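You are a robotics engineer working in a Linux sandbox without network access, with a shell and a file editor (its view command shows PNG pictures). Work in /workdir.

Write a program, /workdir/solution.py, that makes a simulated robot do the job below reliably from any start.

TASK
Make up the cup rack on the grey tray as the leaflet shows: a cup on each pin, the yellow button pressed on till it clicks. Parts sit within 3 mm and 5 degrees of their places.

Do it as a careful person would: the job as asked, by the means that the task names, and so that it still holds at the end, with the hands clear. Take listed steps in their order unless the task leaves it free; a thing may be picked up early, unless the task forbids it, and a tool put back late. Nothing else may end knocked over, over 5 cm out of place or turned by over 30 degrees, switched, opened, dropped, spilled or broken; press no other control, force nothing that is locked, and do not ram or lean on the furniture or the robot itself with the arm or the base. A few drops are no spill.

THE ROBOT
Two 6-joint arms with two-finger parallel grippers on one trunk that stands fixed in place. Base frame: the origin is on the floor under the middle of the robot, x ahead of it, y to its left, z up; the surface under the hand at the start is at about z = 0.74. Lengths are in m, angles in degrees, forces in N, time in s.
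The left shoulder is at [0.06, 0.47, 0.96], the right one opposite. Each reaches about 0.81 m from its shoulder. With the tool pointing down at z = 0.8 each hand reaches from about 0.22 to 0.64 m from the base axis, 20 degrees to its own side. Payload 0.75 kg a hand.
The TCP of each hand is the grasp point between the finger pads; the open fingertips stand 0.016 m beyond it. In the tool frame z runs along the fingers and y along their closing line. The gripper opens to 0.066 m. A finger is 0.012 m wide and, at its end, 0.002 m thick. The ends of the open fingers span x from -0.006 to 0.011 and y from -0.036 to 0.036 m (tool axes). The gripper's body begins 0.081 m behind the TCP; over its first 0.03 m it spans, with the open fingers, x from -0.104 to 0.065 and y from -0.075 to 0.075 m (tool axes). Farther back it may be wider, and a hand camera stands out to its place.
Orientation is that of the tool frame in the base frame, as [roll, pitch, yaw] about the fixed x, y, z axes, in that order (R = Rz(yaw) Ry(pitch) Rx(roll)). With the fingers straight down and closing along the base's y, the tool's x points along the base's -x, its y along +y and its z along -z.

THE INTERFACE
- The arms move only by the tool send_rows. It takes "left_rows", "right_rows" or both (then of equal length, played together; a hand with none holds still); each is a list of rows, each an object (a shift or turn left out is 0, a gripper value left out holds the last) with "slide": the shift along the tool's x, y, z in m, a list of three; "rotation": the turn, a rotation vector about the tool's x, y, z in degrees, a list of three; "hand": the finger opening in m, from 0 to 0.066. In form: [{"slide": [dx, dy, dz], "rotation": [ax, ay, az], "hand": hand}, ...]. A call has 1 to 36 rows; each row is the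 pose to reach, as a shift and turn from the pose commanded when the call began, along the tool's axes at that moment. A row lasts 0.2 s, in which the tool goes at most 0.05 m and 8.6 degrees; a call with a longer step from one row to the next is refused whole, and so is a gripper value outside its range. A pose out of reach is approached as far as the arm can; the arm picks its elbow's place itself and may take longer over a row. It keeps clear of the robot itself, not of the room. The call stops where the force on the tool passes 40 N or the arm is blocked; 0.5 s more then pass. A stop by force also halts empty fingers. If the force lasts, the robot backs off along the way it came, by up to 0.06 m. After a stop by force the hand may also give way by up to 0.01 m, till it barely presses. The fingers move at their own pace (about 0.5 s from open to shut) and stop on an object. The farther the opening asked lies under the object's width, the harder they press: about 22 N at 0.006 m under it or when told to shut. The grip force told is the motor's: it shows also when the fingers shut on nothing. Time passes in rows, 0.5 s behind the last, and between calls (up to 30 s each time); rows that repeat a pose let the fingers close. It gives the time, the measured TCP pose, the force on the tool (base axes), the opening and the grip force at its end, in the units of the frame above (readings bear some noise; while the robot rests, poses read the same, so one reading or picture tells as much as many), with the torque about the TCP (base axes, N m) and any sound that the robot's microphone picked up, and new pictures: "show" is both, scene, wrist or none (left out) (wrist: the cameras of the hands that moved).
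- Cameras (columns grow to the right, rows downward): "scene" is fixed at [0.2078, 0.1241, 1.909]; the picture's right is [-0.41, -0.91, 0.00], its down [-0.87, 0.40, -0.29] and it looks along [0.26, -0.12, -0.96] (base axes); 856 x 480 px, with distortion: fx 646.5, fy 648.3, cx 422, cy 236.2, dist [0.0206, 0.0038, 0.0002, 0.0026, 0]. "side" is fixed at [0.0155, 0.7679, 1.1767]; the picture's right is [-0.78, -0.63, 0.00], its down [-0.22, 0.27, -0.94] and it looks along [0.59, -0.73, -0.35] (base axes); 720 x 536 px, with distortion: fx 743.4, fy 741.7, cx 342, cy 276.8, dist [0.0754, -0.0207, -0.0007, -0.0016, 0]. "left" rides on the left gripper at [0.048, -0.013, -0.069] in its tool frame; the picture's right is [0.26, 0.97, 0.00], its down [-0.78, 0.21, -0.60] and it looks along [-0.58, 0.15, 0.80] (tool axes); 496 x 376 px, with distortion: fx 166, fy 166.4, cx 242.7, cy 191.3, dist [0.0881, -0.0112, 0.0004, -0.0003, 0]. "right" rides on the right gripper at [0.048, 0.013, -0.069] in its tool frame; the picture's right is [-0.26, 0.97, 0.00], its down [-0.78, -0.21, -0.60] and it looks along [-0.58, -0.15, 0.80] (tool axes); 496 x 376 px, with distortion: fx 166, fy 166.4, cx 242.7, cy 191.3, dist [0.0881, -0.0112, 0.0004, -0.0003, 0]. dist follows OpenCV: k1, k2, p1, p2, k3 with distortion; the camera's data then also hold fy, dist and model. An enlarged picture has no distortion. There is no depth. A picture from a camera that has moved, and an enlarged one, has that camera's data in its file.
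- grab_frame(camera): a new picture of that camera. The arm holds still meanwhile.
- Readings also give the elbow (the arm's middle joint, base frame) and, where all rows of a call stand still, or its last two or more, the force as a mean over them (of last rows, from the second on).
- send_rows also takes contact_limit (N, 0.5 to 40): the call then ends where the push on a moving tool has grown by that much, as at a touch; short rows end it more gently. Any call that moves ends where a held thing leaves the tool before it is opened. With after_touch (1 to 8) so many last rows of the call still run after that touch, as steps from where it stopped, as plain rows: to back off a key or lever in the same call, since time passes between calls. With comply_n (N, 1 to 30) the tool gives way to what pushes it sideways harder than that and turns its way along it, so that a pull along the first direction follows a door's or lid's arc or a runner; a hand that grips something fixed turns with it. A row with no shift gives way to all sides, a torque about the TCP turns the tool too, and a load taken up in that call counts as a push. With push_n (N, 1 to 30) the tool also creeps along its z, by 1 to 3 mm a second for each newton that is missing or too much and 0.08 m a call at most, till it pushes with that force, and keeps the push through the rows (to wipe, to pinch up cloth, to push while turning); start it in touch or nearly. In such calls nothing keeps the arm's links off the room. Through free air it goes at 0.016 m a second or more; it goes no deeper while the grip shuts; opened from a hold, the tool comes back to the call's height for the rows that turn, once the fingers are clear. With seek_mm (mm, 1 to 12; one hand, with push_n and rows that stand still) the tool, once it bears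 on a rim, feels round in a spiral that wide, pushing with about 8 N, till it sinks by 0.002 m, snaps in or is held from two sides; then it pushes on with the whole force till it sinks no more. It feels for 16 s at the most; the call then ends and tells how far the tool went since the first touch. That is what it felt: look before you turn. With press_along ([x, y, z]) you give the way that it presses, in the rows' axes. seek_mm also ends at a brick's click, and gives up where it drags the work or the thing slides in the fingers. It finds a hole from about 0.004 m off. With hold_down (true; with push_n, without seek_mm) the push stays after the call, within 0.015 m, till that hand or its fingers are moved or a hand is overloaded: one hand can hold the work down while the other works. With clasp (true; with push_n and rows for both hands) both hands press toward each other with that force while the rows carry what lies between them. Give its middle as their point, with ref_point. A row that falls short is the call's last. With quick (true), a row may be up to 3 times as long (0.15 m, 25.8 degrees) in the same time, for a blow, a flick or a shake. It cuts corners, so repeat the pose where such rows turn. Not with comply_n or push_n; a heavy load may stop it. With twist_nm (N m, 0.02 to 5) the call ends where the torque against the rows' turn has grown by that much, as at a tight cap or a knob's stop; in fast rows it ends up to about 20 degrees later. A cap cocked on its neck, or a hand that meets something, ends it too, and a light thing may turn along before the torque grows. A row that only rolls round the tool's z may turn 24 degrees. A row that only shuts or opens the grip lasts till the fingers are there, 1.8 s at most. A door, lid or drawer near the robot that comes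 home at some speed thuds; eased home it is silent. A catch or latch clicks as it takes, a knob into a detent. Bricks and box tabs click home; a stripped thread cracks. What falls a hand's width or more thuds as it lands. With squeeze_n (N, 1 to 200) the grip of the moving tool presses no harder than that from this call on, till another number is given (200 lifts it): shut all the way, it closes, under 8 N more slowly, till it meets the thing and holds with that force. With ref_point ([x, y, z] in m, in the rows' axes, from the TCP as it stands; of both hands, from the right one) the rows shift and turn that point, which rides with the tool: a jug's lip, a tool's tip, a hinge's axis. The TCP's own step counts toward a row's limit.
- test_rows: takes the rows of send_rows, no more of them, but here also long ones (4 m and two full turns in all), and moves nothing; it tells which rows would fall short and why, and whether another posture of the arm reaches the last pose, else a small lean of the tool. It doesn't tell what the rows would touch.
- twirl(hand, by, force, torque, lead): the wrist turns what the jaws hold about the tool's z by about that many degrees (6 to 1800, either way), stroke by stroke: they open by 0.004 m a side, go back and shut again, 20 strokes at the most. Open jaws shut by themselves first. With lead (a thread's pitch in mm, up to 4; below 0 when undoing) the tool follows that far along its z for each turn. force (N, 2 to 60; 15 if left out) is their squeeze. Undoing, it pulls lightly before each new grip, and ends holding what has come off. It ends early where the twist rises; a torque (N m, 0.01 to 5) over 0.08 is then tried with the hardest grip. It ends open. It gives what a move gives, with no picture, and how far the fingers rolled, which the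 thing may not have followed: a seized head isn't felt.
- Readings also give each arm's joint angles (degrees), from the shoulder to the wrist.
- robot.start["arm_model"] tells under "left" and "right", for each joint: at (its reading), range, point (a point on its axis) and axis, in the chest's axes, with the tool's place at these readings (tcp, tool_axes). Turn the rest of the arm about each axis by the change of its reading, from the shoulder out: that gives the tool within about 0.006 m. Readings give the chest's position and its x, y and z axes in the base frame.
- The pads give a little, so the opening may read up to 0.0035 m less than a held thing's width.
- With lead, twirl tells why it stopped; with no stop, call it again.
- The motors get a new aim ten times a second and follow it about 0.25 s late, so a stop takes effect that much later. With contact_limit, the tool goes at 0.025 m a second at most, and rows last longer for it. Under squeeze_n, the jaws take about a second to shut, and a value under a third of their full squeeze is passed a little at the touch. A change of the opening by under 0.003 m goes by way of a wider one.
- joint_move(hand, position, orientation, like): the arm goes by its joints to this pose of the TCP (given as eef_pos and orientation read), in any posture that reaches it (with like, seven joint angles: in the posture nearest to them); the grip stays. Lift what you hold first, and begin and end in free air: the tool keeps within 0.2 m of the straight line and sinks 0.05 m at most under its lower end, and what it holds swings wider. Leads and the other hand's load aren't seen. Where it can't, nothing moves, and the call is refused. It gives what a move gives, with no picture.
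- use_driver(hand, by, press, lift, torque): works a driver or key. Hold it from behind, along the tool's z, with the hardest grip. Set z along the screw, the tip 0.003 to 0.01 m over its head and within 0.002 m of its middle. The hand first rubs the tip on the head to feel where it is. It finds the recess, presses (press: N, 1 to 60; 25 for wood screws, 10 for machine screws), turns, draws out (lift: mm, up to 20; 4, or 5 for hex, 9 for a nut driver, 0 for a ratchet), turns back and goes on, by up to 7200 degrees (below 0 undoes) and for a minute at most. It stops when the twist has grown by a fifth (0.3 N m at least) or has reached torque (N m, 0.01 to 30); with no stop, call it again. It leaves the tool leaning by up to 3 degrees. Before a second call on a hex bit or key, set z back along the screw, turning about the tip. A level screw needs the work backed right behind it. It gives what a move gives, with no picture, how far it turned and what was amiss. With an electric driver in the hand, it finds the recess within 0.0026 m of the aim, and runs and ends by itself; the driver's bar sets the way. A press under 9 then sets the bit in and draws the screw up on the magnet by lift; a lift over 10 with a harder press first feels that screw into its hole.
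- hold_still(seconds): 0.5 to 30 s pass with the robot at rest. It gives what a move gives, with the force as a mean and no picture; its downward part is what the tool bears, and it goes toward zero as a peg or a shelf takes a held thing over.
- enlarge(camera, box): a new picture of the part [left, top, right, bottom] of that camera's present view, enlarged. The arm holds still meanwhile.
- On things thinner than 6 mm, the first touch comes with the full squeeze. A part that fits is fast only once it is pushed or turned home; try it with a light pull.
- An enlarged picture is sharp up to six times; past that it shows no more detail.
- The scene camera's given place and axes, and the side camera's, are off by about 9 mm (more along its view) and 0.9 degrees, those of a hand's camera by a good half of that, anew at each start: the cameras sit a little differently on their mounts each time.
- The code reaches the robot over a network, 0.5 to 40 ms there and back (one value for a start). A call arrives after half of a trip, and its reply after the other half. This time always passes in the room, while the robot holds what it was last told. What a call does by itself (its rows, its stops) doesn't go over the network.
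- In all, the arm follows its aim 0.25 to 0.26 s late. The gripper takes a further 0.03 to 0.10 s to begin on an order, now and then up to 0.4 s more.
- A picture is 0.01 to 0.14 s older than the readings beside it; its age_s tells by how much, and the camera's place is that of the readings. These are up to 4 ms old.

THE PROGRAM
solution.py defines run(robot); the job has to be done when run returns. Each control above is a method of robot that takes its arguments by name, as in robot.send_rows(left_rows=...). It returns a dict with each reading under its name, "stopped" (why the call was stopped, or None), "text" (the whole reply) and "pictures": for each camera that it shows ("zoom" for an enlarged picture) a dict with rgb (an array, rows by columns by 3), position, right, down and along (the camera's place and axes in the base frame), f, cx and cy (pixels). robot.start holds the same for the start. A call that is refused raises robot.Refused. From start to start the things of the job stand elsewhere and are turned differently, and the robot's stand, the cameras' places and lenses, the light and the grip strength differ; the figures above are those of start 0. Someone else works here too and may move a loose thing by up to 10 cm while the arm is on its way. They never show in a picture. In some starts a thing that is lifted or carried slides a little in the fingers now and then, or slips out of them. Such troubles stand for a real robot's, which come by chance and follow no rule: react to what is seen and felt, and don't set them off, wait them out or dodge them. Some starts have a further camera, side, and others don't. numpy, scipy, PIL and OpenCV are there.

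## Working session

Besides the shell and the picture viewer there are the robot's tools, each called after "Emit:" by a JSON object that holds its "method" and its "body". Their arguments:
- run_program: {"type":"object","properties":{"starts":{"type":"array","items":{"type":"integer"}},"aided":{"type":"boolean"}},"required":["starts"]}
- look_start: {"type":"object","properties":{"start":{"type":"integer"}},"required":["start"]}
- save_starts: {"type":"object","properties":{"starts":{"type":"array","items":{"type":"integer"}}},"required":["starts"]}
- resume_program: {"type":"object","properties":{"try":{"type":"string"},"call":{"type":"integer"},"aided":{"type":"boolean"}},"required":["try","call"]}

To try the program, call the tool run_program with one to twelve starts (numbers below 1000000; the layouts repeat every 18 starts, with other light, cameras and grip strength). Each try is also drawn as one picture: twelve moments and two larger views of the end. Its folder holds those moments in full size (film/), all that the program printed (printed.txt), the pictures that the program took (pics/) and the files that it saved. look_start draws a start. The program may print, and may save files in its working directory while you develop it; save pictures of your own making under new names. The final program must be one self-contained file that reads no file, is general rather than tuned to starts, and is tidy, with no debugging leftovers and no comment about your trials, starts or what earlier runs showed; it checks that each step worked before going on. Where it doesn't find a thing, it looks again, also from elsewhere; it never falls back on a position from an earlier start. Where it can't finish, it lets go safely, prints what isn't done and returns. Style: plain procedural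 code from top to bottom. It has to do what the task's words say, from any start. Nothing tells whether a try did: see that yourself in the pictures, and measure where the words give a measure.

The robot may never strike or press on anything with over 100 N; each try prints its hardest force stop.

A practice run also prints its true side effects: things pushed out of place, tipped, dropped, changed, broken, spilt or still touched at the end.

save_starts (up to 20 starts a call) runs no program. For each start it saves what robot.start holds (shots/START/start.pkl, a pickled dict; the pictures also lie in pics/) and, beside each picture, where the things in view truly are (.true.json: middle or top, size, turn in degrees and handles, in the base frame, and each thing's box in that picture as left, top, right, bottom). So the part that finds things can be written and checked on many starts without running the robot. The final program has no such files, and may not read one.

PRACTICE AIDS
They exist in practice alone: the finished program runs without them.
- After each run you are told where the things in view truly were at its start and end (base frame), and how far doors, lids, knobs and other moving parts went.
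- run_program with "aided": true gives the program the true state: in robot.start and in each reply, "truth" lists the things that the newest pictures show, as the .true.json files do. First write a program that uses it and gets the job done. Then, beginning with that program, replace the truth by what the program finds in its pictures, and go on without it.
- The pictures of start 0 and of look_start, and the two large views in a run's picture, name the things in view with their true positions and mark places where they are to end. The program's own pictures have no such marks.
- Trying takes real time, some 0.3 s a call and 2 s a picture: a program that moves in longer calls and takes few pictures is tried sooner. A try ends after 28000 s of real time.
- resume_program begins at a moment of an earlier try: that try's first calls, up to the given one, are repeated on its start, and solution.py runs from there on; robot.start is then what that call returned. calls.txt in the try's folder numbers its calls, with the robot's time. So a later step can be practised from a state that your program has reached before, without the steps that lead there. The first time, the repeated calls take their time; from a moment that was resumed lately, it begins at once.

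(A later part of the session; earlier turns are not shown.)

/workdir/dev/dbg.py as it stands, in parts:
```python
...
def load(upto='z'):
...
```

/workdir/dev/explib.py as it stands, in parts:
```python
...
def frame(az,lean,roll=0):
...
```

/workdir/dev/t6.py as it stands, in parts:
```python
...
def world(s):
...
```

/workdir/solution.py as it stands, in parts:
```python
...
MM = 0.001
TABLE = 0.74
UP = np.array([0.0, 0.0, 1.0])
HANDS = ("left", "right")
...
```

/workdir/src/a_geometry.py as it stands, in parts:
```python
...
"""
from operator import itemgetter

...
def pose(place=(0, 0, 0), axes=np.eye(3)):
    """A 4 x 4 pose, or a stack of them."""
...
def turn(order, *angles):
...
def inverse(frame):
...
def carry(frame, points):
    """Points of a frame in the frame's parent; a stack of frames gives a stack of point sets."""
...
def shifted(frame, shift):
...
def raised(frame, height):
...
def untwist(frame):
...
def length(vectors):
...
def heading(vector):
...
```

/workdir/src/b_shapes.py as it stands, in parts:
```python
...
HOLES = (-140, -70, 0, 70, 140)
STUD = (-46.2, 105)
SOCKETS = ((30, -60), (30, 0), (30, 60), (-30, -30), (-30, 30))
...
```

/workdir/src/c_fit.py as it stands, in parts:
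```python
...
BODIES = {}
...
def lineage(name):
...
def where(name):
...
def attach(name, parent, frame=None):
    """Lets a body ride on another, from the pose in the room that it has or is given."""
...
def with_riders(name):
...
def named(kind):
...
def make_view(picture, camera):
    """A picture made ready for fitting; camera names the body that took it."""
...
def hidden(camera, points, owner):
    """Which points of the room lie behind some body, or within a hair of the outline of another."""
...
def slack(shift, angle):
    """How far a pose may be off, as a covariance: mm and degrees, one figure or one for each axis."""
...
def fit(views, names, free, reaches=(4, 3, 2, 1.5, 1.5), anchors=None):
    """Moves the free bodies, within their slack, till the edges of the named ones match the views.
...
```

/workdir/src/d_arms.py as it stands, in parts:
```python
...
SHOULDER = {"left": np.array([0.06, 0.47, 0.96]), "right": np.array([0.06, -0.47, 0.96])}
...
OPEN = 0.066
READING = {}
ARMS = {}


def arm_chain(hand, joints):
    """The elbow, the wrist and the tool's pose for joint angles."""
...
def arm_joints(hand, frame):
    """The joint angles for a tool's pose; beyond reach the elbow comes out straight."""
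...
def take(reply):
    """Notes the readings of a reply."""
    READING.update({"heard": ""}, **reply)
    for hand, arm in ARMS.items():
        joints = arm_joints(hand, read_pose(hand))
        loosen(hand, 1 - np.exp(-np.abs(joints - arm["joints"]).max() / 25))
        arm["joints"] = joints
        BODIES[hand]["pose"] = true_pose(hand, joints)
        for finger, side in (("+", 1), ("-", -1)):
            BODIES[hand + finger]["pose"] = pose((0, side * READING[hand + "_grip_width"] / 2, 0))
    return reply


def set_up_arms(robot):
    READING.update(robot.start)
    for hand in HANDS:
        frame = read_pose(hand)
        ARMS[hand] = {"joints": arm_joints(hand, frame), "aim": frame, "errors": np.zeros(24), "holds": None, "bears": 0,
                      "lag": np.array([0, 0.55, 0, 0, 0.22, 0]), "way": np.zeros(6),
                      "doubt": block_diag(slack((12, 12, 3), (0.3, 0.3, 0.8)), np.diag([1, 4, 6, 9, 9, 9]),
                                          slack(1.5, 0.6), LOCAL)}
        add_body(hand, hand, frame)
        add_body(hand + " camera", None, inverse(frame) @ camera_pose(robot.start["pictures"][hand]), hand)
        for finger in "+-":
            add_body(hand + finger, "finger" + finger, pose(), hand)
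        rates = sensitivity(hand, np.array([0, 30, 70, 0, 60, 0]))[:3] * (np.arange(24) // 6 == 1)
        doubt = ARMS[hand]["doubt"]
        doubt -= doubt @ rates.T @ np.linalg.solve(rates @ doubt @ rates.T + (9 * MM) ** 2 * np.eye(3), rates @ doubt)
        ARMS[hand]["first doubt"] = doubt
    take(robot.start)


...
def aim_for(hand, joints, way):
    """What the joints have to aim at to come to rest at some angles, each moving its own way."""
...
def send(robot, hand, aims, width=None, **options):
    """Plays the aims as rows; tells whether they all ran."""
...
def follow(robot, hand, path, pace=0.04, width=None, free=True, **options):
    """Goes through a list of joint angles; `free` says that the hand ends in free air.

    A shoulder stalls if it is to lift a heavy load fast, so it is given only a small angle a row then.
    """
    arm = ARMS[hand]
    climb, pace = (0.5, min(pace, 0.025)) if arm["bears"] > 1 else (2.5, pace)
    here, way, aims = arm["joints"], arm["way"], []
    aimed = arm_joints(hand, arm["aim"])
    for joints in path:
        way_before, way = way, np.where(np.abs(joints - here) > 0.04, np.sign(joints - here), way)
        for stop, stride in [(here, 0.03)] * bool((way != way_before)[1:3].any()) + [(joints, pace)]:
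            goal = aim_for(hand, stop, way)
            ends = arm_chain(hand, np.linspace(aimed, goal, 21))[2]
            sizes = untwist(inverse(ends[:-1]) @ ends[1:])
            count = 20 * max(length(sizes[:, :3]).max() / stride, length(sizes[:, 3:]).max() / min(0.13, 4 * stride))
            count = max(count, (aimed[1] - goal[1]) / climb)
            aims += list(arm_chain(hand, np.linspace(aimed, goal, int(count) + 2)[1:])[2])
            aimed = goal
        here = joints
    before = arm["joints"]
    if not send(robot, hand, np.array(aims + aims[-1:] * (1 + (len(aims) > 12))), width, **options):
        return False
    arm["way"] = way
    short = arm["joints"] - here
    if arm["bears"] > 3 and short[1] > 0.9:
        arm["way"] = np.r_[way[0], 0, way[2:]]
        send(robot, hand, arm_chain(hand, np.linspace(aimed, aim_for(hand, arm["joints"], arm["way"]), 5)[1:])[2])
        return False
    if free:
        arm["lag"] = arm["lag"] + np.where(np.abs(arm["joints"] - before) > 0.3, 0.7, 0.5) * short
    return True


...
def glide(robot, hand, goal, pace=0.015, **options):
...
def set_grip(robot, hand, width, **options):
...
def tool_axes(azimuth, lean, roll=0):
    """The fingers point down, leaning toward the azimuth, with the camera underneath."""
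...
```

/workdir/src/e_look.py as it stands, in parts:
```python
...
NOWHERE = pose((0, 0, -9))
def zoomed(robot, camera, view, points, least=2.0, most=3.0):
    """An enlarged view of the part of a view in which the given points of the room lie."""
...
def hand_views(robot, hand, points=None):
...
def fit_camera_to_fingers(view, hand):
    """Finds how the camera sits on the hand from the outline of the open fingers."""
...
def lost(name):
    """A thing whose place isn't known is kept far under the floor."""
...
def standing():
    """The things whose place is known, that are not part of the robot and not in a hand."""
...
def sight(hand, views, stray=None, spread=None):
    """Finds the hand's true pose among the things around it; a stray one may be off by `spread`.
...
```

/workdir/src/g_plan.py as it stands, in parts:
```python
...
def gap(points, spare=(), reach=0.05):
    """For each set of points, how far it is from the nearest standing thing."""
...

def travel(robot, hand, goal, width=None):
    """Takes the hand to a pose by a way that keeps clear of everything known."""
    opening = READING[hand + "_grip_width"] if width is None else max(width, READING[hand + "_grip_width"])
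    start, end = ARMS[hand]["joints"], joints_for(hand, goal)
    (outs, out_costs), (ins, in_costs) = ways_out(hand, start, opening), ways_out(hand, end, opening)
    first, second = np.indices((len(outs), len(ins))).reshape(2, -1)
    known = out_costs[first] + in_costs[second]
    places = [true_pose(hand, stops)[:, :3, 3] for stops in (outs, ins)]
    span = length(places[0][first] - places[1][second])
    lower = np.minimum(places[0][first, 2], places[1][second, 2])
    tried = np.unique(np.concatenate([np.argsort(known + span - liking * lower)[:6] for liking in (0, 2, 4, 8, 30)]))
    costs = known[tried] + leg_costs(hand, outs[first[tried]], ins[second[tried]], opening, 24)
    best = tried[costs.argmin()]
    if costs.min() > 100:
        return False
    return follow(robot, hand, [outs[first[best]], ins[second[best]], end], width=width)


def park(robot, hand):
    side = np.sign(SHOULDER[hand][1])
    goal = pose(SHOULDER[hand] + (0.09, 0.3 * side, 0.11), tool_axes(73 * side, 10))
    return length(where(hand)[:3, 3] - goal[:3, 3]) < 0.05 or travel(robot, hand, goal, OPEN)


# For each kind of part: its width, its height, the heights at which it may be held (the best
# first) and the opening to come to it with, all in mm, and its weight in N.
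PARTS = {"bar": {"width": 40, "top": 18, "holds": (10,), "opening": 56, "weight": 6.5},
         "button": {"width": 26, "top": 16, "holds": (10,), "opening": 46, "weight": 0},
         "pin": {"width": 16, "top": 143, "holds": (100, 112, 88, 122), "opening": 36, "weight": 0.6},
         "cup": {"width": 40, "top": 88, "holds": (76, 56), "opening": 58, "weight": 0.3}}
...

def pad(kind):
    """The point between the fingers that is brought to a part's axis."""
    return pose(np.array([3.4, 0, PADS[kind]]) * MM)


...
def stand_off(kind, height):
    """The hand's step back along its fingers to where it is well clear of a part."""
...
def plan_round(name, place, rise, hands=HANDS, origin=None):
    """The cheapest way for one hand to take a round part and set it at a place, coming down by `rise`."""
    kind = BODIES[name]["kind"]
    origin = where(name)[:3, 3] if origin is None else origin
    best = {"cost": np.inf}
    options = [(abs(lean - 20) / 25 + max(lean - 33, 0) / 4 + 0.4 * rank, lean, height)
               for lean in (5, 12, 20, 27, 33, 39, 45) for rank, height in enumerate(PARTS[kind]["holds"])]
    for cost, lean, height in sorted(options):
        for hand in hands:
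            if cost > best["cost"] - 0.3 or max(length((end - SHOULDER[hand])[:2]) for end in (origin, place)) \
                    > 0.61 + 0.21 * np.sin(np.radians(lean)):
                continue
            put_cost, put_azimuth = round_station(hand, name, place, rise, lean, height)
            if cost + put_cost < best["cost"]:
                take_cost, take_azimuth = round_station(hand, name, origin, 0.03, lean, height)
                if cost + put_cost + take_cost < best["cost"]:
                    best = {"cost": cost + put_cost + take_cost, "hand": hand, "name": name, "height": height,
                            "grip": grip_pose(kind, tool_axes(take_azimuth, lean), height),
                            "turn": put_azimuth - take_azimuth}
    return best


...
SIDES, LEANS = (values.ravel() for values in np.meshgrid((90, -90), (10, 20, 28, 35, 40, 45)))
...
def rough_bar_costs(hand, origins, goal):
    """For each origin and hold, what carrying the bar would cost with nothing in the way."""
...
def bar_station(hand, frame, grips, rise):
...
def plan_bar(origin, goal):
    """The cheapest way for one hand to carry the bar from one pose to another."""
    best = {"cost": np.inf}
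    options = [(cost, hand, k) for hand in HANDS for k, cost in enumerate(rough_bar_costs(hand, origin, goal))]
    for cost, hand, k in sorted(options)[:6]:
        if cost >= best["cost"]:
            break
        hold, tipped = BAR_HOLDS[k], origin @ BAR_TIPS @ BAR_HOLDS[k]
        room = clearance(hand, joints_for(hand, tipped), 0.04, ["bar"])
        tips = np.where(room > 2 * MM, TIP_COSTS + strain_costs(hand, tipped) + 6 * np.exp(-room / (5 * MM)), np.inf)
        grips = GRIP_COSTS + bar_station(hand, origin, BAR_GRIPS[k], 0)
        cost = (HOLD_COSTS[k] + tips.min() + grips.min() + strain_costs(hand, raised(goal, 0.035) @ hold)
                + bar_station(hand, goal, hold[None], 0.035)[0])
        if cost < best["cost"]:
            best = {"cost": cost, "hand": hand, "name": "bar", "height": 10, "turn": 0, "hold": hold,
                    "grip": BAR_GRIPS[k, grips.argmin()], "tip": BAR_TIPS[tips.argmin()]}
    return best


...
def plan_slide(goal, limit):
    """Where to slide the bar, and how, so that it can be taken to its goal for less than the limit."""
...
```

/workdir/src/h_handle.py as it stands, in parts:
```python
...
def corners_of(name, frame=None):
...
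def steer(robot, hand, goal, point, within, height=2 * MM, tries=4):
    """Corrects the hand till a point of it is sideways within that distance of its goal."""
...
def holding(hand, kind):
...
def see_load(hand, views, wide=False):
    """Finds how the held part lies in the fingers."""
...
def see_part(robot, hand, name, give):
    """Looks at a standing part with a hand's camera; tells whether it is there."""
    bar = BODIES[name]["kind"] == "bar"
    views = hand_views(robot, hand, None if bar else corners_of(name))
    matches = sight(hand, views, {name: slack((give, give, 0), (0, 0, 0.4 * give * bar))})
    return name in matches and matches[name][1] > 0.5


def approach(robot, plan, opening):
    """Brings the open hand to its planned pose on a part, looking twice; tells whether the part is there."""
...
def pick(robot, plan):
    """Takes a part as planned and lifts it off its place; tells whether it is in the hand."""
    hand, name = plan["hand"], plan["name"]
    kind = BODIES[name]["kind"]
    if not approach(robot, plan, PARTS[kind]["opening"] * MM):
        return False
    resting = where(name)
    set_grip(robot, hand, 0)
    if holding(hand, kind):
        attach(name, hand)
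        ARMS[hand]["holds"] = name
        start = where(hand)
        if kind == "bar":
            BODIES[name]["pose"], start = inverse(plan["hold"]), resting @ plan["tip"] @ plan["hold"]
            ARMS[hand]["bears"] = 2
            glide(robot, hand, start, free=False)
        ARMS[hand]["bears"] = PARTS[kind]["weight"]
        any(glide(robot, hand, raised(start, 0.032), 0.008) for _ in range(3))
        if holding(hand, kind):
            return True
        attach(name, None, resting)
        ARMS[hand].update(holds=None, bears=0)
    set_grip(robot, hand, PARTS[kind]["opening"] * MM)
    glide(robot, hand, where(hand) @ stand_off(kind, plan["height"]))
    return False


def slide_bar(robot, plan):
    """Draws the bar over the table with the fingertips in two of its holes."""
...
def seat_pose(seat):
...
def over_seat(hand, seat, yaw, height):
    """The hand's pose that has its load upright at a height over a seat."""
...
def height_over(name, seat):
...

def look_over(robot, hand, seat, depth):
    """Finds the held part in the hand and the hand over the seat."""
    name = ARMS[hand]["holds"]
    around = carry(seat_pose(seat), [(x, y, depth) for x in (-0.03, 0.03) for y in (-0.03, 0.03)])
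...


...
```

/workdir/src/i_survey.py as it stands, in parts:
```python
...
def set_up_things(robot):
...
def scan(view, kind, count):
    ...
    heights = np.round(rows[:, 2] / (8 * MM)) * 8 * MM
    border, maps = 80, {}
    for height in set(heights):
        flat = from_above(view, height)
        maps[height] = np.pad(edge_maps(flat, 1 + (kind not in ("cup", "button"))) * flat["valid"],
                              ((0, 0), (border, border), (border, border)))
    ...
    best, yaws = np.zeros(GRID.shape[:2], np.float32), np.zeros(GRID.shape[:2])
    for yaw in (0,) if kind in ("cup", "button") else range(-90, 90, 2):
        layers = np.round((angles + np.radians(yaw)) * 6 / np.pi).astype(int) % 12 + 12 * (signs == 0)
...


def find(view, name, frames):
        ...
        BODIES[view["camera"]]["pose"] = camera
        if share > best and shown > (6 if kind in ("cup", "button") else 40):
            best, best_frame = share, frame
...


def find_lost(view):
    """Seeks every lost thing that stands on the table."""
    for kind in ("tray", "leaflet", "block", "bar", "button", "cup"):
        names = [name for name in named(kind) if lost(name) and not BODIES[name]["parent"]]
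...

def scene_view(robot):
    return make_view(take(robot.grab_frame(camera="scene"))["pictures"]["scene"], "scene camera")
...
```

```bash
cd /workdir && python3 - <<'E'
p='/workdir/src/i_survey.py'; s=open(p).read()
s=s[:s.index('def scene_view')]
s=s.replace('''        if share > best and shown > (6 if kind in ("cup", "button") else 40):''','''        if share > best and shown > {"button": 5, "cup": 12, "pin": 12}.get(kind, 40):''')
s=s.replace('''    border, maps = 80, {}''','''    border, maps, round_part = 80, {}, kind in ("cup", "button", "pin")''')
s=s.replace('''1 + (kind not in ("cup", "button"))''','''2 - round_part''').replace('''(0,) if kind in ("cup", "button") else''','''(0,) if round_part else''')
s=s.replace('''    for kind in ("tray", "leaflet", "block", "bar", "button", "cup"):''','''    for kind in ("tray", "leaflet", "block", "bar", "button", "cup", "pin"):''')
s+='''def seats(kind):
    """Where the parts of a kind belong: on what, and at which pose in its frame. The outermost come first."""
    places = {"bar": [("tray", (0, 0, 20))], "button": [("tray", (*STUD, 18))],
              "pin": [("bar", (0, y, 1)) for y in HOLES],
              "cup": [(pin, (0, 0, 58)) for pin in named("pin") if BODIES[pin]["parent"] == "bar"]}[kind]
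    return sorted([(parent, pose(np.array(place) * MM)) for parent, place in places],
                  key=lambda seat: -abs(seat_pose(seat)[1, 3]))


def sitter(seat):
    """The name of the part that is at a seat, if any."""
    return next((name for name, body in BODIES.items()
                 if body["parent"] == seat[0] and length(body["pose"][:3, 3] - seat[1][:3, 3]) < 0.01), None)


def shows(view, name, least, unseen):
    """Whether a view shows a thing about where it is taken to be; `unseen` is the answer where it is hidden."""
    before = BODIES[name]["pose"]
    shown, share = fit([view], [name], {name: slack((2, 2, 0), (0, 0, 0.7))}, (3, 2, 1.5, 1.5))[0][name]
    if BODIES[name]["parent"] or length(BODIES[name]["pose"][:3, 3] - before[:3, 3]) < 3 * MM:
        BODIES[name]["pose"] = before
    return share > least if shown > 5 else unseen


def check_riders(robot, view):
    """Checks the parts in the block and on the tray, and tries the lost ones at the empty places there."""
    for root in ("block", "tray"):
        if lost(root):
            continue
        close = zoomed(robot, "scene", view, np.vstack([corners_of(root), corners_of(root) + 0.14 * UP]), 2, 5)
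        for name in with_riders(root)[1:]:
            if not lost(name) and not shows(close, name, 0.4, True):
                attach(name, None, NOWHERE)
        for name in [name for kind in PARTS for name in named(kind) if lost(name) and not BODIES[name]["parent"]]:
            kind = BODIES[name]["kind"]
            for seat in seats(kind) + [("block", pose(np.r_[socket, 13] * MM)) for socket in SOCKETS if kind == "pin"]:
                if lost(name) and root in lineage(seat[0]) and not sitter(seat):
                    attach(name, seat[0], seat_pose(seat))
                    if not shows(close, name, 0.65, False):
                        attach(name, None, NOWHERE)


def look_from_above(robot):
    """Checks all that is known in the scene camera's picture, and seeks there what is not."""
    for hand in HANDS:
        park(robot, hand)
    view = make_view(take(robot.grab_frame(camera="scene"))["pictures"]["scene"], "scene camera")
    known = [name for name in standing() if name != "stand" and not BODIES[name]["parent"]]
    if known:
        fit([view], known, {"scene camera": slack(2, 0.1)})
    for name in known:
        if not shows(view, name, 0.5, True):
            attach(name, None, NOWHERE)
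    find_lost(view)
    if not known:
        found = [name for name in standing() if name != "stand"]
        free = {name: slack((4, 4, 0), (0, 0, 2)) for name in found if not BODIES[name]["parent"]}
        fit([view], found, {"scene camera": slack((9, 9, 12), 0.9), **free}, (3, 2, 2, 1.5, 1.5, 1.5))
    check_riders(robot, view)
    return view


def look_with_hand(robot, hand, swing):
    """Looks over the table from high up; tells whether the hand's camera and its place were found."""
    azimuth = swing * np.sign(SHOULDER[hand][1])
    goal = pose(SHOULDER[hand] + turn("z", azimuth) @ (0.38, 0, 0.04), tool_axes(azimuth, 10))
    if not park(robot, HANDS[hand == "left"]) or not travel(robot, hand, goal, OPEN):
        return False
    view = hand_views(robot, hand)[0]
    ARMS[hand]["camera found"] = ARMS[hand]["camera found"] or fit_camera_to_fingers(view, hand) > 0.8
    placed = ARMS[hand]["camera found"] and bool(sight(hand, [view]))
    if placed or lost("tray"):
        find_lost(view)
    return placed


def missing():
    return [name for name in BODIES if lost(name) and name not in ("leaflet", "block")]


def survey(robot):
    """Looks over the table; while something is missing, also more closely and from the hands."""
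    view = look_from_above(robot)
    for x, y in ((x, y) for y in (0, 0.3, -0.3, 0.6, -0.6) for x in (0.65, 0.35)):
        if missing():
            find_lost(zoomed(robot, "scene", view, np.array([(x, y, TABLE)]), 2.5, 2.5))
    for swing, hand in ((swing, hand) for swing in (-45, -5, -70) for hand in HANDS):
        if missing():
            look_with_hand(robot, hand, swing)
'''
open(p,'w').write(s)
p='/workdir/src/d_arms.py'; s=open(p).read()
s=s.replace('''"lag": np.array([0, 0.55, 0, 0, 0.22, 0]), "way": np.zeros(6),''','''"lag": np.array([0, 0.55, 0, 0, 0.22, 0]), "way": np.zeros(6), "camera found": False,''')
s=s.replace('''READING = {}
ARMS = {}''','''READING = {}
SOUNDS = []
ARMS = {}''')
s=s.replace('''    READING.update({"heard": ""}, **reply)
''','''    READING.update(reply)
    SOUNDS.extend(word for word in str(reply.get("heard")).replace(",", " ").split() if word in ("snap", "click", "pop"))
''')
open(p,'w').write(s)
E
grep -h "heard" runs/*/trace.txt | sed 's/.*\({.heard[^}]*}\).*/\1/' | sort | uniq -c; cat runs/012_start4/trace.txt | tail -60 | cut -c1-220
```

```text
      2 {'heard': 'pop'}
      6 {'heard': 'snap'}
[34 c108 191s]     send_rows l {'n': 2} t149 [ 481.8 -107.9  887.8] F [-0.8, 1.1, -0.5] w54.6 0.1   
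[34 c109 192s]     send_rows l {'n': 10} t151 [451.3 -67.1 939.8] F [10.4, -13.9, -1.6] w54.6 0.2   
[34 c109 192s]       err [-1.5  0.7  2.6] dq [-1.4 -6.9 10.3  4.7 -9.4 -3.2] q [-54.  38.  69.  -0.  26.  -0.] way [-1 -1  1 -1 -1  1]
[35 c111 194s]   locate left 0.74 step [-0.3  0.1 -0.7  0.2 -0.   0. ] sd [0.6 0.6 0.6 0.1 0.1 0.1] bar:136/0.9 pin1:366/0.8 pin2:146/0.7 pin3:39/0.8 cup3:290/0.6 pin4:42/0.5 pin5:54/0.8 tray:190/0.9 block:129/0.6
[35 c111 194s] CHECK cup3 [ 0.4 -0.5  1.1 -0.8 -0.8  0. ]
[35 c111 195s] PLAN {'cost': np.float64(3.554911674399103), 'hand': 'right', 'name': 'button', 'height': 10, 'turn': np.float64(-75.43028034573186)} lean 27
[35 c112 199s]     send_rows l {'n': 36} t160 [ 166.1  777.3 1063.2] F [3.0, 7.4, 3.8] w65.7 0.1   
[35 c113 201s]     send_rows l {'n': 4} t161 [ 145.   773.4 1065.7] F [2.4, 7.2, 3.2] w65.7 0.1   
[35 c113 201s]       err [-0.4 -1.3 -5.6] dq [  7.2   1.5   8.7 -11.3  -3.9  13.1] q [ 75. -15. 106.  -1.  79.   1.] way [ 1 -1  1  1  1  1]
[35 c114 205s]     send_rows r {'n': 36} t169 [ 335.8 -328.4  800. ] F [-4.2, -2.2, 2.1] w45.9 0.1   
[35 c114 205s]       err [-0.2 -6.1 -4.5] dq [ -4.8   3.5   3.1 -10.7  -8.6   2.8] q [  11.   18.  127.   36.   48. -131.] way [ 1  1  1  1 -1 -1]
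[36 c116 207s]   locate right 0.71 step [-1.1  1.5 -0.1 -0.5 -0.2  0. ] sd [1.  1.7 0.7 0.2 0.5 0.2] cup4:9/0.5 button:151/0.7 tray:80/0.8
[36 c117 209s]     send_rows r {'n': 4} t170 [ 337.6 -318.3  798.9] F [-2.3, -2.3, 2.7] w45.9 0.0   
[36 c117 209s]       err [ 1.6 -1.5 -1. ] dq [-1.5  1.1 -0.4 -1.8 -4.2  1. ] q [  12.   19.  127.   38.   47. -131.] way [ 1  1 -1  1 -1 -1]
[36 c118 210s]     send_rows r {'n': 5} t172 [ 333.3 -308.   775.7] F [1.8, -0.9, 4.0] w45.9 0.1   
[36 c118 210s]       err [ 1.1 -1.9  0.8] dq [-1.3 -3.5  1.6 -4.2 -3.7  2.9] q [  14.   23.  128.   42.   42. -134.] way [ 1  1  1  1 -1 -1]
[37 c120 211s]   locate right 0.67 step [-0.  -0.   0.2 -0.  -0.2 -0. ] sd [0.7 1.1 0.5 0.2 0.4 0.2] cup4:10/0.5 button:163/0.7 tray:67/0.7
[37 c121 213s]     send_rows r {'n': 4} t173 [ 332.3 -302.   765.6] F [-3.9, -1.4, 3.5] w45.9 0.0   
[37 c121 213s]       err [ 1.4 -0.5  0.1] dq [-0.8  0.8 -3.1 -4.5  1.7  3. ] q [  15.   25.  127.   43.   41. -135.] way [ 1  1 -1  1 -1 -1]
[37 c122 216s]     send_rows r {'n': 3} t174 [ 331.3 -300.7  767.3] F [6.2, 0.9, -5.3] w45.9 0.1   
[37 c122 216s]       err [0.4 0.8 1.7] dq [ 0.2 -2.4 -0.4  1.   2.3 -0.2] q [  15.   24.  128.   44.   41. -136.] way [ 1 -1  1  1 -1 -1]
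[37 c123 217s]     send_rows r {'n': 3} t175 [ 329.4 -301.6  763.9] F [1.1, 0.1, 2.6] w45.9 0.0   
[37 c123 217s]       err [-1.5 -0.1 -1.6] dq [ 0.5  2.8  0.5  0.   0.1 -2.8] q [  15.   25.  128.   44.   41. -136.] way [ 1  1  1 -1 -1 -1]
[37 c124 218s]     send_rows r {'n': 3} t176 [ 332.3 -301.   766.9] F [1.5, 1.7, -6.0] w45.9 0.1   
[37 c124 218s]       err [1.4 0.5 1.5] dq [ 0.2 -1.9 -1.7 -1.2  1.   1. ] q [  15.   24.  127.   44.   41. -136.] way [-1 -1 -1 -1 -1  1]
[37 c125 219s]     send_rows r {'n': 2} t178 [ 332.7 -301.4  767.1] F [-2.5, 0.0, 0.4] w24.8 33.0   
[37 c126 221s]     send_rows r {'n': 8} t180 [ 331.2 -301.5  799. ] F [-0.6, -0.5, -6.4] w24.8 33.2   
[37 c126 221s]       err [-1.5  0.7  0.5] dq [ 0.3 -0.4  0.7  1.5  3.1 -1.3] q [  15.   19.  127.   39.   46. -130.] way [-1 -1 -1 -1  1  1]
[38 c127 222s]   locate button 0.72 step [ 1.5 -1.   0.8 -1.6 -0.7 -0. ] sd [0.4 1.2 0.7 1.5 1.2 1.5] button:54/0.8
[38 c128 229s]     send_rows r {'n': 27} t186 [435.5  54.2 791.7] F [-7.6, -13.1, 4.1] w24.8 32.5   
[38 c128 229s]       err [ -5.9  -5.3 -19.9] dq [ 1.2 15.   3.1  3.5  3.5 -3.1] q [ 58.  57.  52. -15.  49.  27.] way [ 1  1 -1 -1 -1  1]
[39 c130 231s]   locate button 0.70 step [ 0.6 -0.2  0.1 -0.3 -0.2  0. ] sd [0.1 0.4 0.2 0.4 0.6 1.5] button:154/0.7
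[40 c130 231s]   locate right 0.64 step [-0.1 -0.2  0.4 -0.1  0.1  0.1] sd [0.5 0.6 0.3 0.2 0.2 0.2] bar:175/0.7 cup2:22/0.7 cup4:8/0.0 tray:221/0.6
[40 c131 233s]     send_rows r {'n': 4} t188 [437.2  56.4 794.2] F [6.7, 9.6, -4.9] w24.8 32.7   
[40 c131 233s]       err [-3.  -3.6 -9.4] dq [ 0.7  6.   3.2 -0.1  3.  -0.3] q [ 58.  57.  53. -16.  47.  28.] way [ 1 -1  1 -1 -1  1]
[40 c132 235s]     send_rows r {'n': 4} t189 [438.2  59.7 800.5] F [1.6, 2.1, -5.2] w24.8 33.5   
[40 c132 235s]       err [-1.8  0.1 -2.9] dq [ 0.9  0.7  4.1  1.2 -4.  -0.6] q [ 58.  56.  53. -16.  46.  28.] way [ 1 -1 -1 -1 -1  1]
[41 c134 237s]   locate button 0.70 step [ 0.   0.1 -0.1  0.   0.2  0. ] sd [0.1 0.4 0.2 0.4 0.6 1.5] button:154/0.7
[42 c134 237s]   locate right 0.69 step [-0.1 -0.2 -0.2 -0.1  0.  -0.1] sd [0.5 0.5 0.3 0.1 0.1 0.1] bar:225/0.8 cup2:27/0.8 cup4:11/0.1 tray:210/0.6
[42 c135 238s]     send_rows r {'n': 3} t190 [439.4  60.3 797.9] F [-5.2, -8.7, 2.7] w24.8 32.9   
[42 c135 238s]       err [-0.3  0.6  2.6] dq [-0.1 -5.4  6.8  0.9 -6.1 -1.5] q [ 58.  57.  53. -16.  46.  29.] way [ 1  1 -1 -1 -1  1]
[42 c136 239s]     send_rows r {'n': 2} t192 [439.   58.4 794.3] F [-7.5, -13.5, 2.9] w24.8 32.9   
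[42 c136 239s]       err [-0.9 -1.7 -1.1] dq [ 0.1  1.5 -2.8  1.   8.3 -0.6] q [ 58.  57.  52. -16.  47.  29.] way [ 1  1 -1 -1  1  1]
[42 c137 240s]     send_rows r {'n': 3} t193 [439.4  60.1 794.2] F [9.1, 13.7, -4.0] w24.8 33.3   
[42 c137 240s]       err [-0.4  0.2 -0. ] dq [ 0.7  0.4 -1.  -1.2  1.5  1.9] q [ 58.  57.  52. -16.  46.  29.] way [ 1 -1  1 -1 -1  1]
[42 c138 242s]     send_rows r {'n': 6} t194 [440.2  60.4 784.1] F [-4.4, -8.2, 6.8] w24.8 33.0   
[42 c138 242s]       err [0.5 0.5 3.8] dq [ 0.3 -4.5  2.7 -2.4 -1.4  0.8] q [ 58.  58.  53. -17.  45.  30.] way [ 1  1  1 -1 -1  1]
[42 c139 243s]     send_rows r {'n': 3} t196 [440.4  60.6 784.2] F [-6.1, -10.7, 5.7] w24.8 33.2   
[42 c139 243s]       err [0.7 0.6 4.9] dq [ 0.4 -4.1 -0.5 -1.7  2.5 -1.1] q [ 58.  58.  52. -17.  45.  29.] way [ 1  1 -1  1  1 -1]
[42 c139 243s] put True 1.8511867195685205
[42 c140 245s]     send_rows r {'n': 3} t197 [441.   60.2 782.8] F [3.5, 4.3, 10.7] w24.8 33.0  {'heard': 'snap'} 
[42 c140 245s]       err [1.4 0.3 2.5] dq [ 0.1 -1.8 -0.  -4.6 -0.6  5. ] q [ 58.  58.  53. -18.  44.  30.] way [ 1  1  1 -1 -1  1]
[42 c140 245s] push 3 [1.4 0.3 0.5] [3.5, 4.3, 10.7]
[42 c141 246s]     send_rows r {'n': 3} t198 [441.   60.1 782.7] F [3.6, 5.8, 3.1] w24.5 33.0   
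[42 c141 246s]       err [ 0.  -0.1 -0.1] dq [ 0.4 -0.3  1.2 -2.3 -1.   3.9] q [ 58.  58.  53. -18.  44.  31.] way [ 1  1  1 -1 -1  1]
[42 c142 248s]     send_rows r {'n': 2} t199 [440.2  59.5 781.4] F [1.7, 2.8, 1.9] w42.5 0.1   
[42 c143 249s]     send_rows r {'n': 7} t201 [421.6  46.1 818.3] F [8.0, 13.7, -3.9] w42.5 0.0   
[42 c143 249s]       err [-0.9 -0.7 -1.4] dq [ 1.2 -0.1  2.9 -4.5 -0.5  6.7] q [ 59.  50.  63. -19.  44.  33.] way [ 1 -1  1 -1  1  1]
[43 c145 251s]   locate right 0.74 step [ 0.2  0.1  0.7 -0.  -0.  -0. ] sd [0.5 0.6 0.4 0.1 0.1 0.1] bar:271/0.8 cup2:16/0.9 cup4:12/0.0 button:155/0.5 tray:381/0.8
[43 c145 251s] CHECK button [-0.1 -0.2  0.5  0.6 -0.9  0. ]
```

```bash
cd /workdir && python3 - <<'E'
p='/workdir/src/d_arms.py'; s=open(p).read()
old=s[s.index("    here, way, aims = arm[\"joints\"]"):s.index("    arm[\"way\"] = way\n")]
new='''    here, way, aims = arm["joints"], arm["way"], [arm_joints(hand, arm["aim"])]
    for joints in path:
        way_before, way = way, np.where(np.abs(joints - here) > 0.04, np.sign(joints - here), way)
        for stop, stride in [(here, 0.03)] * bool((way != way_before)[1:3].any()) + [(joints, pace)]:
            goal = aim_for(hand, stop, way)
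            ends = arm_chain(hand, np.linspace(aims[-1], goal, 21))[2]
            sizes = untwist(inverse(ends[:-1]) @ ends[1:])
            count = 20 * max(length(sizes[:, :3]).max() / stride, length(sizes[:, 3:]).max() / min(0.13, 4 * stride))
            count = max(count, (aims[-1][1] - goal[1]) / climb)
            aims += list(np.linspace(aims[-1], goal, int(count) + 2)[1:])
        here = joints
    if pace > 0.02:
        aims[-1:] = [aims[-2] + share * (goal - aims[-2]) for share in (0.55, 0.85, 1)]
    before = arm["joints"]
    if not send(robot, hand, arm_chain(hand, np.array(aims[1:] + [goal]))[2], width, **options):
        return False
'''
s=s.replace(old,new).replace("np.linspace(aimed, aim_for(hand, arm[\"joints\"], arm[\"way\"]), 5)","np.linspace(goal, aim_for(hand, arm[\"joints\"], arm[\"way\"]), 5)")
open(p,'w').write(s)

p='/workdir/src/g_plan.py'; s=open(p).read()
s=s.replace('''def travel(robot, hand, goal, width=None):
    """Takes the hand to a pose by a way that keeps clear of everything known."""''','''def travel(robot, hand, goal, width=None, anyway=False):
    """Takes the hand to a pose by a way that keeps clear of everything known, or `anyway` by the best there is."""''')
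s=s.replace("    if costs.min() > 100:\n","    if costs.min() > 100 and not anyway:\n")
s=s.replace('''    return length(where(hand)[:3, 3] - goal[:3, 3]) < 0.05 or travel(robot, hand, goal, OPEN)
''','''    return length(where(hand)[:3, 3] - goal[:3, 3]) < 0.05 or any(travel(robot, hand, goal, None, True) for _ in range(3))
''')
old=s[s.index("# For each kind of part: its width"):s.index("def pad(kind)")]
new='''# For each kind of part, in the leaflet's order and in mm: its width and height, the heights at which it
# may be held (the best first), the opening to come with, how far out the pads meet its axis, how deep it
# goes into its seat and how well it has to be centred for that; and its weight in N.
PARTS = {kind: dict(zip(("width", "top", "holds", "opening", "pad", "depth", "within", "weight"), figures))
         for kind, *figures in (("bar", 40, 18, (10,), 56, 15, 22, 1.5, 6.5),
                                ("button", 26, 16, (10,), 46, 13, 9, 0.7, 0),
                                ("pin", 16, 143, (100, 112, 88, 122), 36, 9, 17, 0.7, 0.6),
                                ("cup", 40, 88, (76, 56), 58, 9, 85, 1.5, 0.3))}
SETBACKS = Counter()


'''
s=s.replace(old,new).replace("PADS[kind]",'PARTS[kind]["pad"]')
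s=s.replace('''    for cost, lean, height in sorted(options):
        for hand in hands:
            if cost''','''    for base, lean, height in sorted(options):
        for hand in hands:
            cost = base + SETBACKS[name, hand] + 2 * SETBACKS[name, hand, lean]
            if cost''')
s=s.replace('''"hand": hand, "name": name, "height": height,
                            "grip"''','''"hand": hand, "name": name, "height": height,
                            "lean": lean, "grip"''')
s=s.replace('''"height": 10, "turn": 0, "hold": hold,''','''"height": 10, "lean": LEANS[k], "turn": 0, "hold": hold,''')
s=s.replace('''    options = [(cost, hand, k) for hand in HANDS for k, cost in enumerate(rough_bar_costs(hand, origin, goal))]
    for cost, hand, k in sorted(options)[:6]:''','''    options = [(cost + SETBACKS["bar", hand, LEANS[k]], hand, k)
               for hand in HANDS for k, cost in enumerate(rough_bar_costs(hand, origin, goal))]
    for cost, hand, k in sorted(options)[:6]:''')
s=s.replace('''+ bar_station(hand, goal, hold[None], 0.035)[0])''','''+ bar_station(hand, goal, hold[None], 0.035)[0] + SETBACKS["bar", hand, LEANS[k]])''')
open(p,'w').write(s)
p='/workdir/src/a_geometry.py'; s=open(p).read()
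s=s.replace("from operator import","from collections import Counter\nfrom operator import")
open(p,'w').write(s)

p='/workdir/src/h_handle.py'; s=open(p).read()
s=s.replace('''    matches = sight(hand, views, {name: slack((give, give, 0), (0, 0, 0.4 * give * bar))})''','''    matches = sight(hand, views, name, slack((give, give, 0), (0, 0, 0.4 * give * bar)))''')
s=s[:s.index("def look_over")]
s+='''def depth_of(kind, seat):
    """How far a part goes down into or onto a seat."""
    return PARTS[kind]["depth"] * MM if seat[0] else 0


def off_seat(name, seat):
    """How far a part is from its seat: the bar by the height of its ends, the others by their feet."""
    if name == "bar":
        return np.abs(carry(inverse(seat_pose(seat)) @ where(name), [(0, -0.17, 0), (0, 0.17, 0)])[:, 2]).max()
    return length(where(name)[:3, 3] - seat_pose(seat)[:3, 3])


def look_over(robot, hand, seat):
    """Finds the held part in the hand and the hand over the seat."""
    name = ARMS[hand]["holds"]
    kind = BODIES[name]["kind"]
    around = carry(seat_pose(seat), [(x, y, depth_of(kind, seat)) for x in (-0.03, 0.03) for y in (-0.03, 0.03)])
    views = hand_views(robot, hand, None if kind == "bar" else np.vstack([around, where(name)[:3, 3]]))
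    base = lineage(seat[0])[-1] if seat[0] else None
    return see_load(hand, views) & bool(sight(hand, views, base, slack((1.5, 1.5, 0), (0, 0, 0.5))))


def lower(robot, hand, seat, yaw):
    """Brings the held part down into or onto its seat; tells whether it is seen to be there."""
    name = ARMS[hand]["holds"]
    kind = BODIES[name]["kind"]
    depth, within = depth_of(kind, seat), PARTS[kind]["within"] * MM if seat[0] else 4 * MM
    for _ in range(5):
        for height, allowed in ((12 * MM, 3 * within), (4 * MM, within)):
            if not holding(hand, kind):
                return False
            look_over(robot, hand, seat)
            steer(robot, hand, over_seat(hand, seat, yaw, depth + height), BODIES[name]["pose"][:3, 3], allowed,
                  max(height / 3, 2 * MM), 5)
        glide(robot, hand, over_seat(hand, seat, yaw, max(depth - 11 * MM, -2 * MM)), 0.005, free=False)
        if height_over(name, seat) < max(depth - 5 * MM, 4 * MM):
            if depth > 11 * MM:
                glide(robot, hand, over_seat(hand, seat, yaw, -3 * MM), 0.012, free=False)
            look_over(robot, hand, seat)
            if off_seat(name, seat) < 6 * MM and holding(hand, kind):
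                return True
        glide(robot, hand, raised(where(hand), depth + 14 * MM - height_over(name, seat)), 0.008)
    return False


def press(robot, hand, seat):
    """Pushes the held button down, harder and harder, till it clicks; tells whether it did."""
    goal = shifted(where(hand), seat_pose(seat)[:3, 3] - where("button")[:3, 3] - 2 * MM * UP)
    for push in range(3, 22, 3):
        if not clicked():
            ARMS[hand]["bears"] = -push
            glide(robot, hand, goal, 0.005, free=False)
    return clicked()


def clicked():
    return bool(SOUNDS) and SOUNDS[-1] != "pop"


def let_go(robot, hand, plan):
    """Takes the load off the arm, opens the fingers and backs off."""
    kind = BODIES[plan["name"]]["kind"]
    if abs(ARMS[hand]["bears"]) > 1:
        ARMS[hand]["bears"] = 0
        glide(robot, hand, where(hand), 0.008, free=False)
    set_grip(robot, hand, (PARTS[kind]["opening"] - 3) * MM)
    ARMS[hand].update(holds=None, bears=0)
    glide(robot, hand, where(hand) @ stand_off(kind, plan["height"]), 0.012)


def put(robot, plan, seat, yaw):
    """Carries the held part to a seat and sets it there, still held; tells whether that worked."""
    hand, name = plan["hand"], plan["name"]
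    kind = BODIES[name]["kind"]
    for _ in range(4):
        if not holding(hand, kind):
            break
        see_load(hand, hand_views(robot, hand))
        if travel(robot, hand, over_seat(hand, seat, yaw, depth_of(kind, seat) + 24 * MM)):
            return lower(robot, hand, seat, yaw)
    return False


def is_seated(robot, hand, name, seat):
    """Looks whether a part that was let go lies as it should; if not, it counts as loose where it is."""
    views = hand_views(robot, hand, None if name == "bar" else corners_of(name))
    matches = sight(hand, views, name, slack((1.5, 1.5, 4), (1, 1, 0.5)))
    if name in matches and matches[name][1] > 0.5 and off_seat(name, seat) > 4 * MM:
        attach(name, None)
        return False
    if seat[0]:
        attach(name, seat[0], seat_pose(seat))
    else:
        attach(name, None, pose((*where(name)[:2, 3], TABLE), turn("z", heading(where(name)[:3, 0]))))
    return True


def move_part(robot, plan, seat):
    """Takes a part to a seat, or else back to where it came from; tells whether it got to the seat."""
    hand, name = plan["hand"], plan["name"]
    home = pick(robot, plan)
    if not home:
        return False
    SOUNDS.clear()
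    done = put(robot, plan, seat, plan["turn"]) and (name != "button" or not seat[0] or press(robot, hand, seat))
    if not done and holding(hand, BODIES[name]["kind"]):
        seat = home
        put(robot, plan, home, 0)
    if not holding(hand, BODIES[name]["kind"]):
        attach(name, None, NOWHERE)
        let_go(robot, hand, plan)
        return False
    attach(name, seat[0], seat_pose(seat))
    let_go(robot, hand, plan)
    return is_seated(robot, hand, name, seat) and done
'''
s=s.replace('''    """Takes a part as planned and lifts it off its place; tells whether it is in the hand."""''','''    """Takes a part as planned and lifts it; gives the seat that it came from, if it is in the hand."""''')
s=s.replace('''    if not approach(robot, plan, PARTS[kind]["opening"] * MM):
        return False
    resting = where(name)
''','''    if not approach(robot, plan, PARTS[kind]["opening"] * MM):
        return None
    resting, home = where(name), (BODIES[name]["parent"], BODIES[name]["pose"])
''')
s=s.replace('''        if holding(hand, kind):
            return True
        attach(name, None, resting)
        ARMS[hand].update(holds=None, bears=0)
    set_grip(robot, hand, PARTS[kind]["opening"] * MM)
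    glide(robot, hand, where(hand) @ stand_off(kind, plan["height"]))
    return False
''','''        if holding(hand, kind):
            return home
        attach(name, home[0], resting)
    let_go(robot, hand, plan)
    return None
''')
open(p,'w').write(s)
E
cat > src/j_job.py <<'E'


# ---------------------------------------------------------------- the job

def empty_seats(kind):
    return [seat for seat in seats(kind) if not sitter(seat)]


def table_spots(name):
    """Free places on the table, between the two arms, as seats."""
    spots = np.array([(x, y, TABLE) for x in np.arange(0.27, 0.48, 0.04) for y in np.arange(-0.2, 0.21, 0.04)])
    room = gap(spots[:, None] + 0.03 * UP * (1, 0, 0) + np.array([0.015, 0.06])[:, None] * UP, [name], 0.06)
    order = np.argsort(length(spots - (0.35, 0, TABLE)) - 5 * room)
    return [(None, pose(spot)) for spot in spots[order[room[order] > 0.04]]]


def plan_to(name, seat, origin=None):
    rise = depth_of(BODIES[name]["kind"], seat) + 20 * MM
    return dict(plan_round(name, seat_pose(seat)[:3, 3], rise, origin=origin), seat=seat)


def plan_next(kind):
    """The move that fills the outermost empty seat; where no hand reaches both ends, the first half of it."""
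    order = seats(kind)
    first = next(number for number, seat in enumerate(order) if not sitter(seat))
    goal, later = order[first], order[first + 1:]
    loose = [name for name in named(kind) if not lost(name) and name not in map(sitter, order)]
    passing = [sitter(seat) for seat in later if kind == "pin" and sitter(seat)]
    best = {"cost": np.inf}
    for name in loose + passing:
        best = min(best, plan_to(name, goal), key=itemgetter("cost"))
    if best["cost"] < RELAY_COST + 2 or not loose:
        return best
    relays = [seat for seat in later[::-1] if not sitter(seat)][:2] if kind == "pin" else table_spots(loose[0])[:4]
    for relay in relays:
        onward = plan_to(loose[0], goal, seat_pose(relay)[:3, 3])["cost"] + RELAY_COST
        for name in loose:
            if onward < best["cost"]:
                plan = plan_to(name, relay)
                best = min(best, dict(plan, cost=plan["cost"] + onward), key=itemgetter("cost"))
    return best


def mount_bar(robot):
    """Sets the bar into the cradles; where it lies too far off to be lifted, it is first drawn nearer."""
    seat = seats("bar")[0]
    if (where("bar")[:3, 1] @ where("tray")[:3, 1]) < 0:
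        attach("bar", None, where("bar") @ pose(axes=turn("z", 180)))
    plan = plan_bar(where("bar"), seat_pose(seat))
    if plan["cost"] > 6 and SETBACKS["slides"] < 3:
        slide = plan_slide(seat_pose(seat), plan["cost"] - 1.5)
        if "end" in slide:
            SETBACKS["slides"] += 1
            return slide_bar(robot, slide)
    return try_plan(robot, dict(plan, seat=seat))


def try_plan(robot, plan):
    """Carries a plan out; one that fails is dearer the next time."""
    if "hand" not in plan:
        return False
    if move_part(robot, plan, plan["seat"]):
        return True
    SETBACKS.update([(plan["name"], plan["hand"]), (plan["name"], plan["hand"], plan["lean"])])
    return False


def undone():
    """The kinds of part that are not all in their places, in the leaflet's order."""
    return [kind for kind in PARTS if sum(bool(sitter(seat)) for seat in seats(kind)) < len(named(kind))]


RELAY_COST = 5


def run(robot):
    set_up_arms(robot)
    set_up_things(robot)
    look_from_above(robot)
    for hand in HANDS:
        any(look_with_hand(robot, hand, swing) for swing in (-42, -20, -60, 0))
    failures = 0
    for _ in range(60):
        survey(robot)
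        if not undone() or failures > 6:
            break
        kind = undone()[0]
        if lost("tray") or kind == "bar" and lost("bar"):
            worked = False
        else:
            worked = mount_bar(robot) if kind == "bar" else try_plan(robot, plan_next(kind))
        failures = 0 if worked else failures + 1
    for hand in HANDS:
        park(robot, hand)
    for kind in undone():
        print(f"Not done: {len(named(kind)) - sum(bool(sitter(seat)) for seat in seats(kind))} x {kind} not in place.")
E
python3 dev/build.py && cat > dev/t17.py <<'E'
# dry run of the planner
from dbg import *
import json,time,types
g=load('z'); globals().update({k:v for k,v in g.items() if k!='__name__'})
import t6
for s in map(int,sys.argv[1:]) if sys.argv[1:] else range(18):
    t6.world(s); T={n:t6.where(n) for n in t6.standing()}
    st=pickle.load(open(f'/workdir/shots/{s}/start.pkl','rb')); BODIES.clear(); ARMS.clear(); R=types.SimpleNamespace(start=st); set_up_arms(R); set_up_things(R); t=time.time()
    for n,p in T.items():
        if n[:3]=='pin': attach('pin '+n[3:],'block',p) if 0 else None
        elif n[:3]=='cup': attach('cup '+n[3:],None,p)
        else: attach(n,None,p)
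    for n,p in T.items():
        if n[:3]=='pin': attach('pin '+n[3:],'block',p)
    attach('leaflet',None,where('tray')@pose((.12 if s==4 else .19,0,0)))
    for h in HANDS:
        side=np.sign(SHOULDER[h][1]); BODIES[h]['pose']=pose(SHOULDER[h] + (0.09, 0.3 * side, 0.11), tool_axes(73 * side, 10))
    attach('bar','tray',seat_pose(seats('bar')[0])); out=''
    for _ in range(25):
        if not undone(): break
        p=plan_next(undone()[0])
        if 'hand' not in p: out+=' STUCK '+undone()[0]+str([n for n in BODIES if lost(n)]); break
        out+=' %s%s%s%d:%.0f'%(p['name'][0],'*' if p['seat'][0] is None or (undone()[0]=='pin' and not np.allclose(p['seat'][1],empty_seats('pin')[0][1])) else '',p['hand'][0].upper(),p['lean'],p['cost']); attach(p['name'],p['seat'][0],seat_pose(p['seat']))
    print(s,'%.0fs'%(time.time()-t),out,flush=True)
E
cd dev; (python3 t17.py 0 1 2 3 4 5 6 7 8 > o1.txt 2>&1 &) ; python3 t17.py 9 10 11 12 13 14 15 16 17 > o2.txt 2>&1; sleep 20; cat o1.txt o2.txt
```

```text
1677 lines
0 4s  b*R12:12 bL20:2 p*R20:5 pL20:0 pR20:0 pR33:1 pR20:0 pR20:0 cL20:0 c*L20:5 cR20:0 cL20:0 cL39:4 cL27:2
1 2s  bR5:2 pR20:0 pR20:0 pR20:0 pR20:0 pR20:0 cR20:0 cR33:2 c*L20:5 cR20:0 cL39:3 cL33:1
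2 4s  bL5:3 pL20:0 pL33:1 pL39:3 pL39:4 pR33:1 cL20:0 cL20:1 cL12:1 cL12:1 cL20:1
3 2s  bR12:3 pR20:0 pR20:0 pR20:0 pR27:1 pR20:0 cR20:1 c*L20:5 cR20:0 cL45:5 cL20:0 cL33:1
4 3s  bR27:4 pR20:0 pR20:0 pR39:3 pR20:0 pR27:1 c*L20:5 cR20:0 c*L20:5 cR20:0 cL20:0 cL33:1 cL20:1
5 3s  bR39:7 p*R20:5 pL20:0 pR20:0 pR33:1 pR20:0 pR20:0 cL20:0 c*L20:5 cR20:0 cL20:0 cL39:4 cL27:2
6 2s  bR20:3 pR20:0 pR20:0 pR20:0 pR39:3 pR27:1 cR20:0 cR20:0 c*L20:6 cR27:1 cL27:1 cL39:6
7 2s  bR20:3 pR20:0 pR20:0 pR20:0 pR27:1 pR20:0 cR20:0 c*L20:5 cR20:0 cL45:5 cL20:0 cL33:2
8 0s  STUCK button[]
9 2s  bR39:7 p*R20:5 pL20:0 pR20:0 pR33:1 pR20:0 pR20:0 cL20:0 cR39:4 cL20:1 cL39:4 cL27:1
10 2s  bR20:2 pR20:0 pR20:0 pR20:0 pR27:1 pR20:0 cR20:0 c*L20:5 cR20:0 cL45:5 cL20:0 cL33:1
11 2s  bR39:7 pR20:0 pR20:0 pR20:0 pR27:1 pR20:0 cR27:1 cR39:6 cL45:6 cL20:0 cL33:2
12 3s  b*R20:8 bL12:2 p*R20:5 pL20:0 pR20:0 pR33:1 pR20:0 pR20:0 cL20:0 cR20:0 cL20:0 cL39:4 cL27:2
13 3s  bR20:3 pR20:0 pR20:0 pR20:0 pR27:1 pR20:0 c*L20:5 cR20:0 c*L20:5 cR20:0 cL45:6 cL20:0 cL33:2
14 1s  STUCK button[]
15 3s  bR12:3 pR20:0 pR20:0 pR20:0 pR27:1 pR20:0 cR20:0 c*L20:5 cR20:0 cL45:5 cL20:0 cL33:2
16 3s  bR5:2 pR20:0 pR20:0 pR20:0 pR20:0 pR20:0 cR20:0 cR20:1 c*L20:5 cR20:0 cL39:4 cL27:1
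17 2s  b*R20:7 bL20:2 pL33:1 pL45:6 p*R33:6 pL27:1 pR45:6 pR33:1 cL20:0 cL20:1 cL20:0 cL27:1 cL33:2
```

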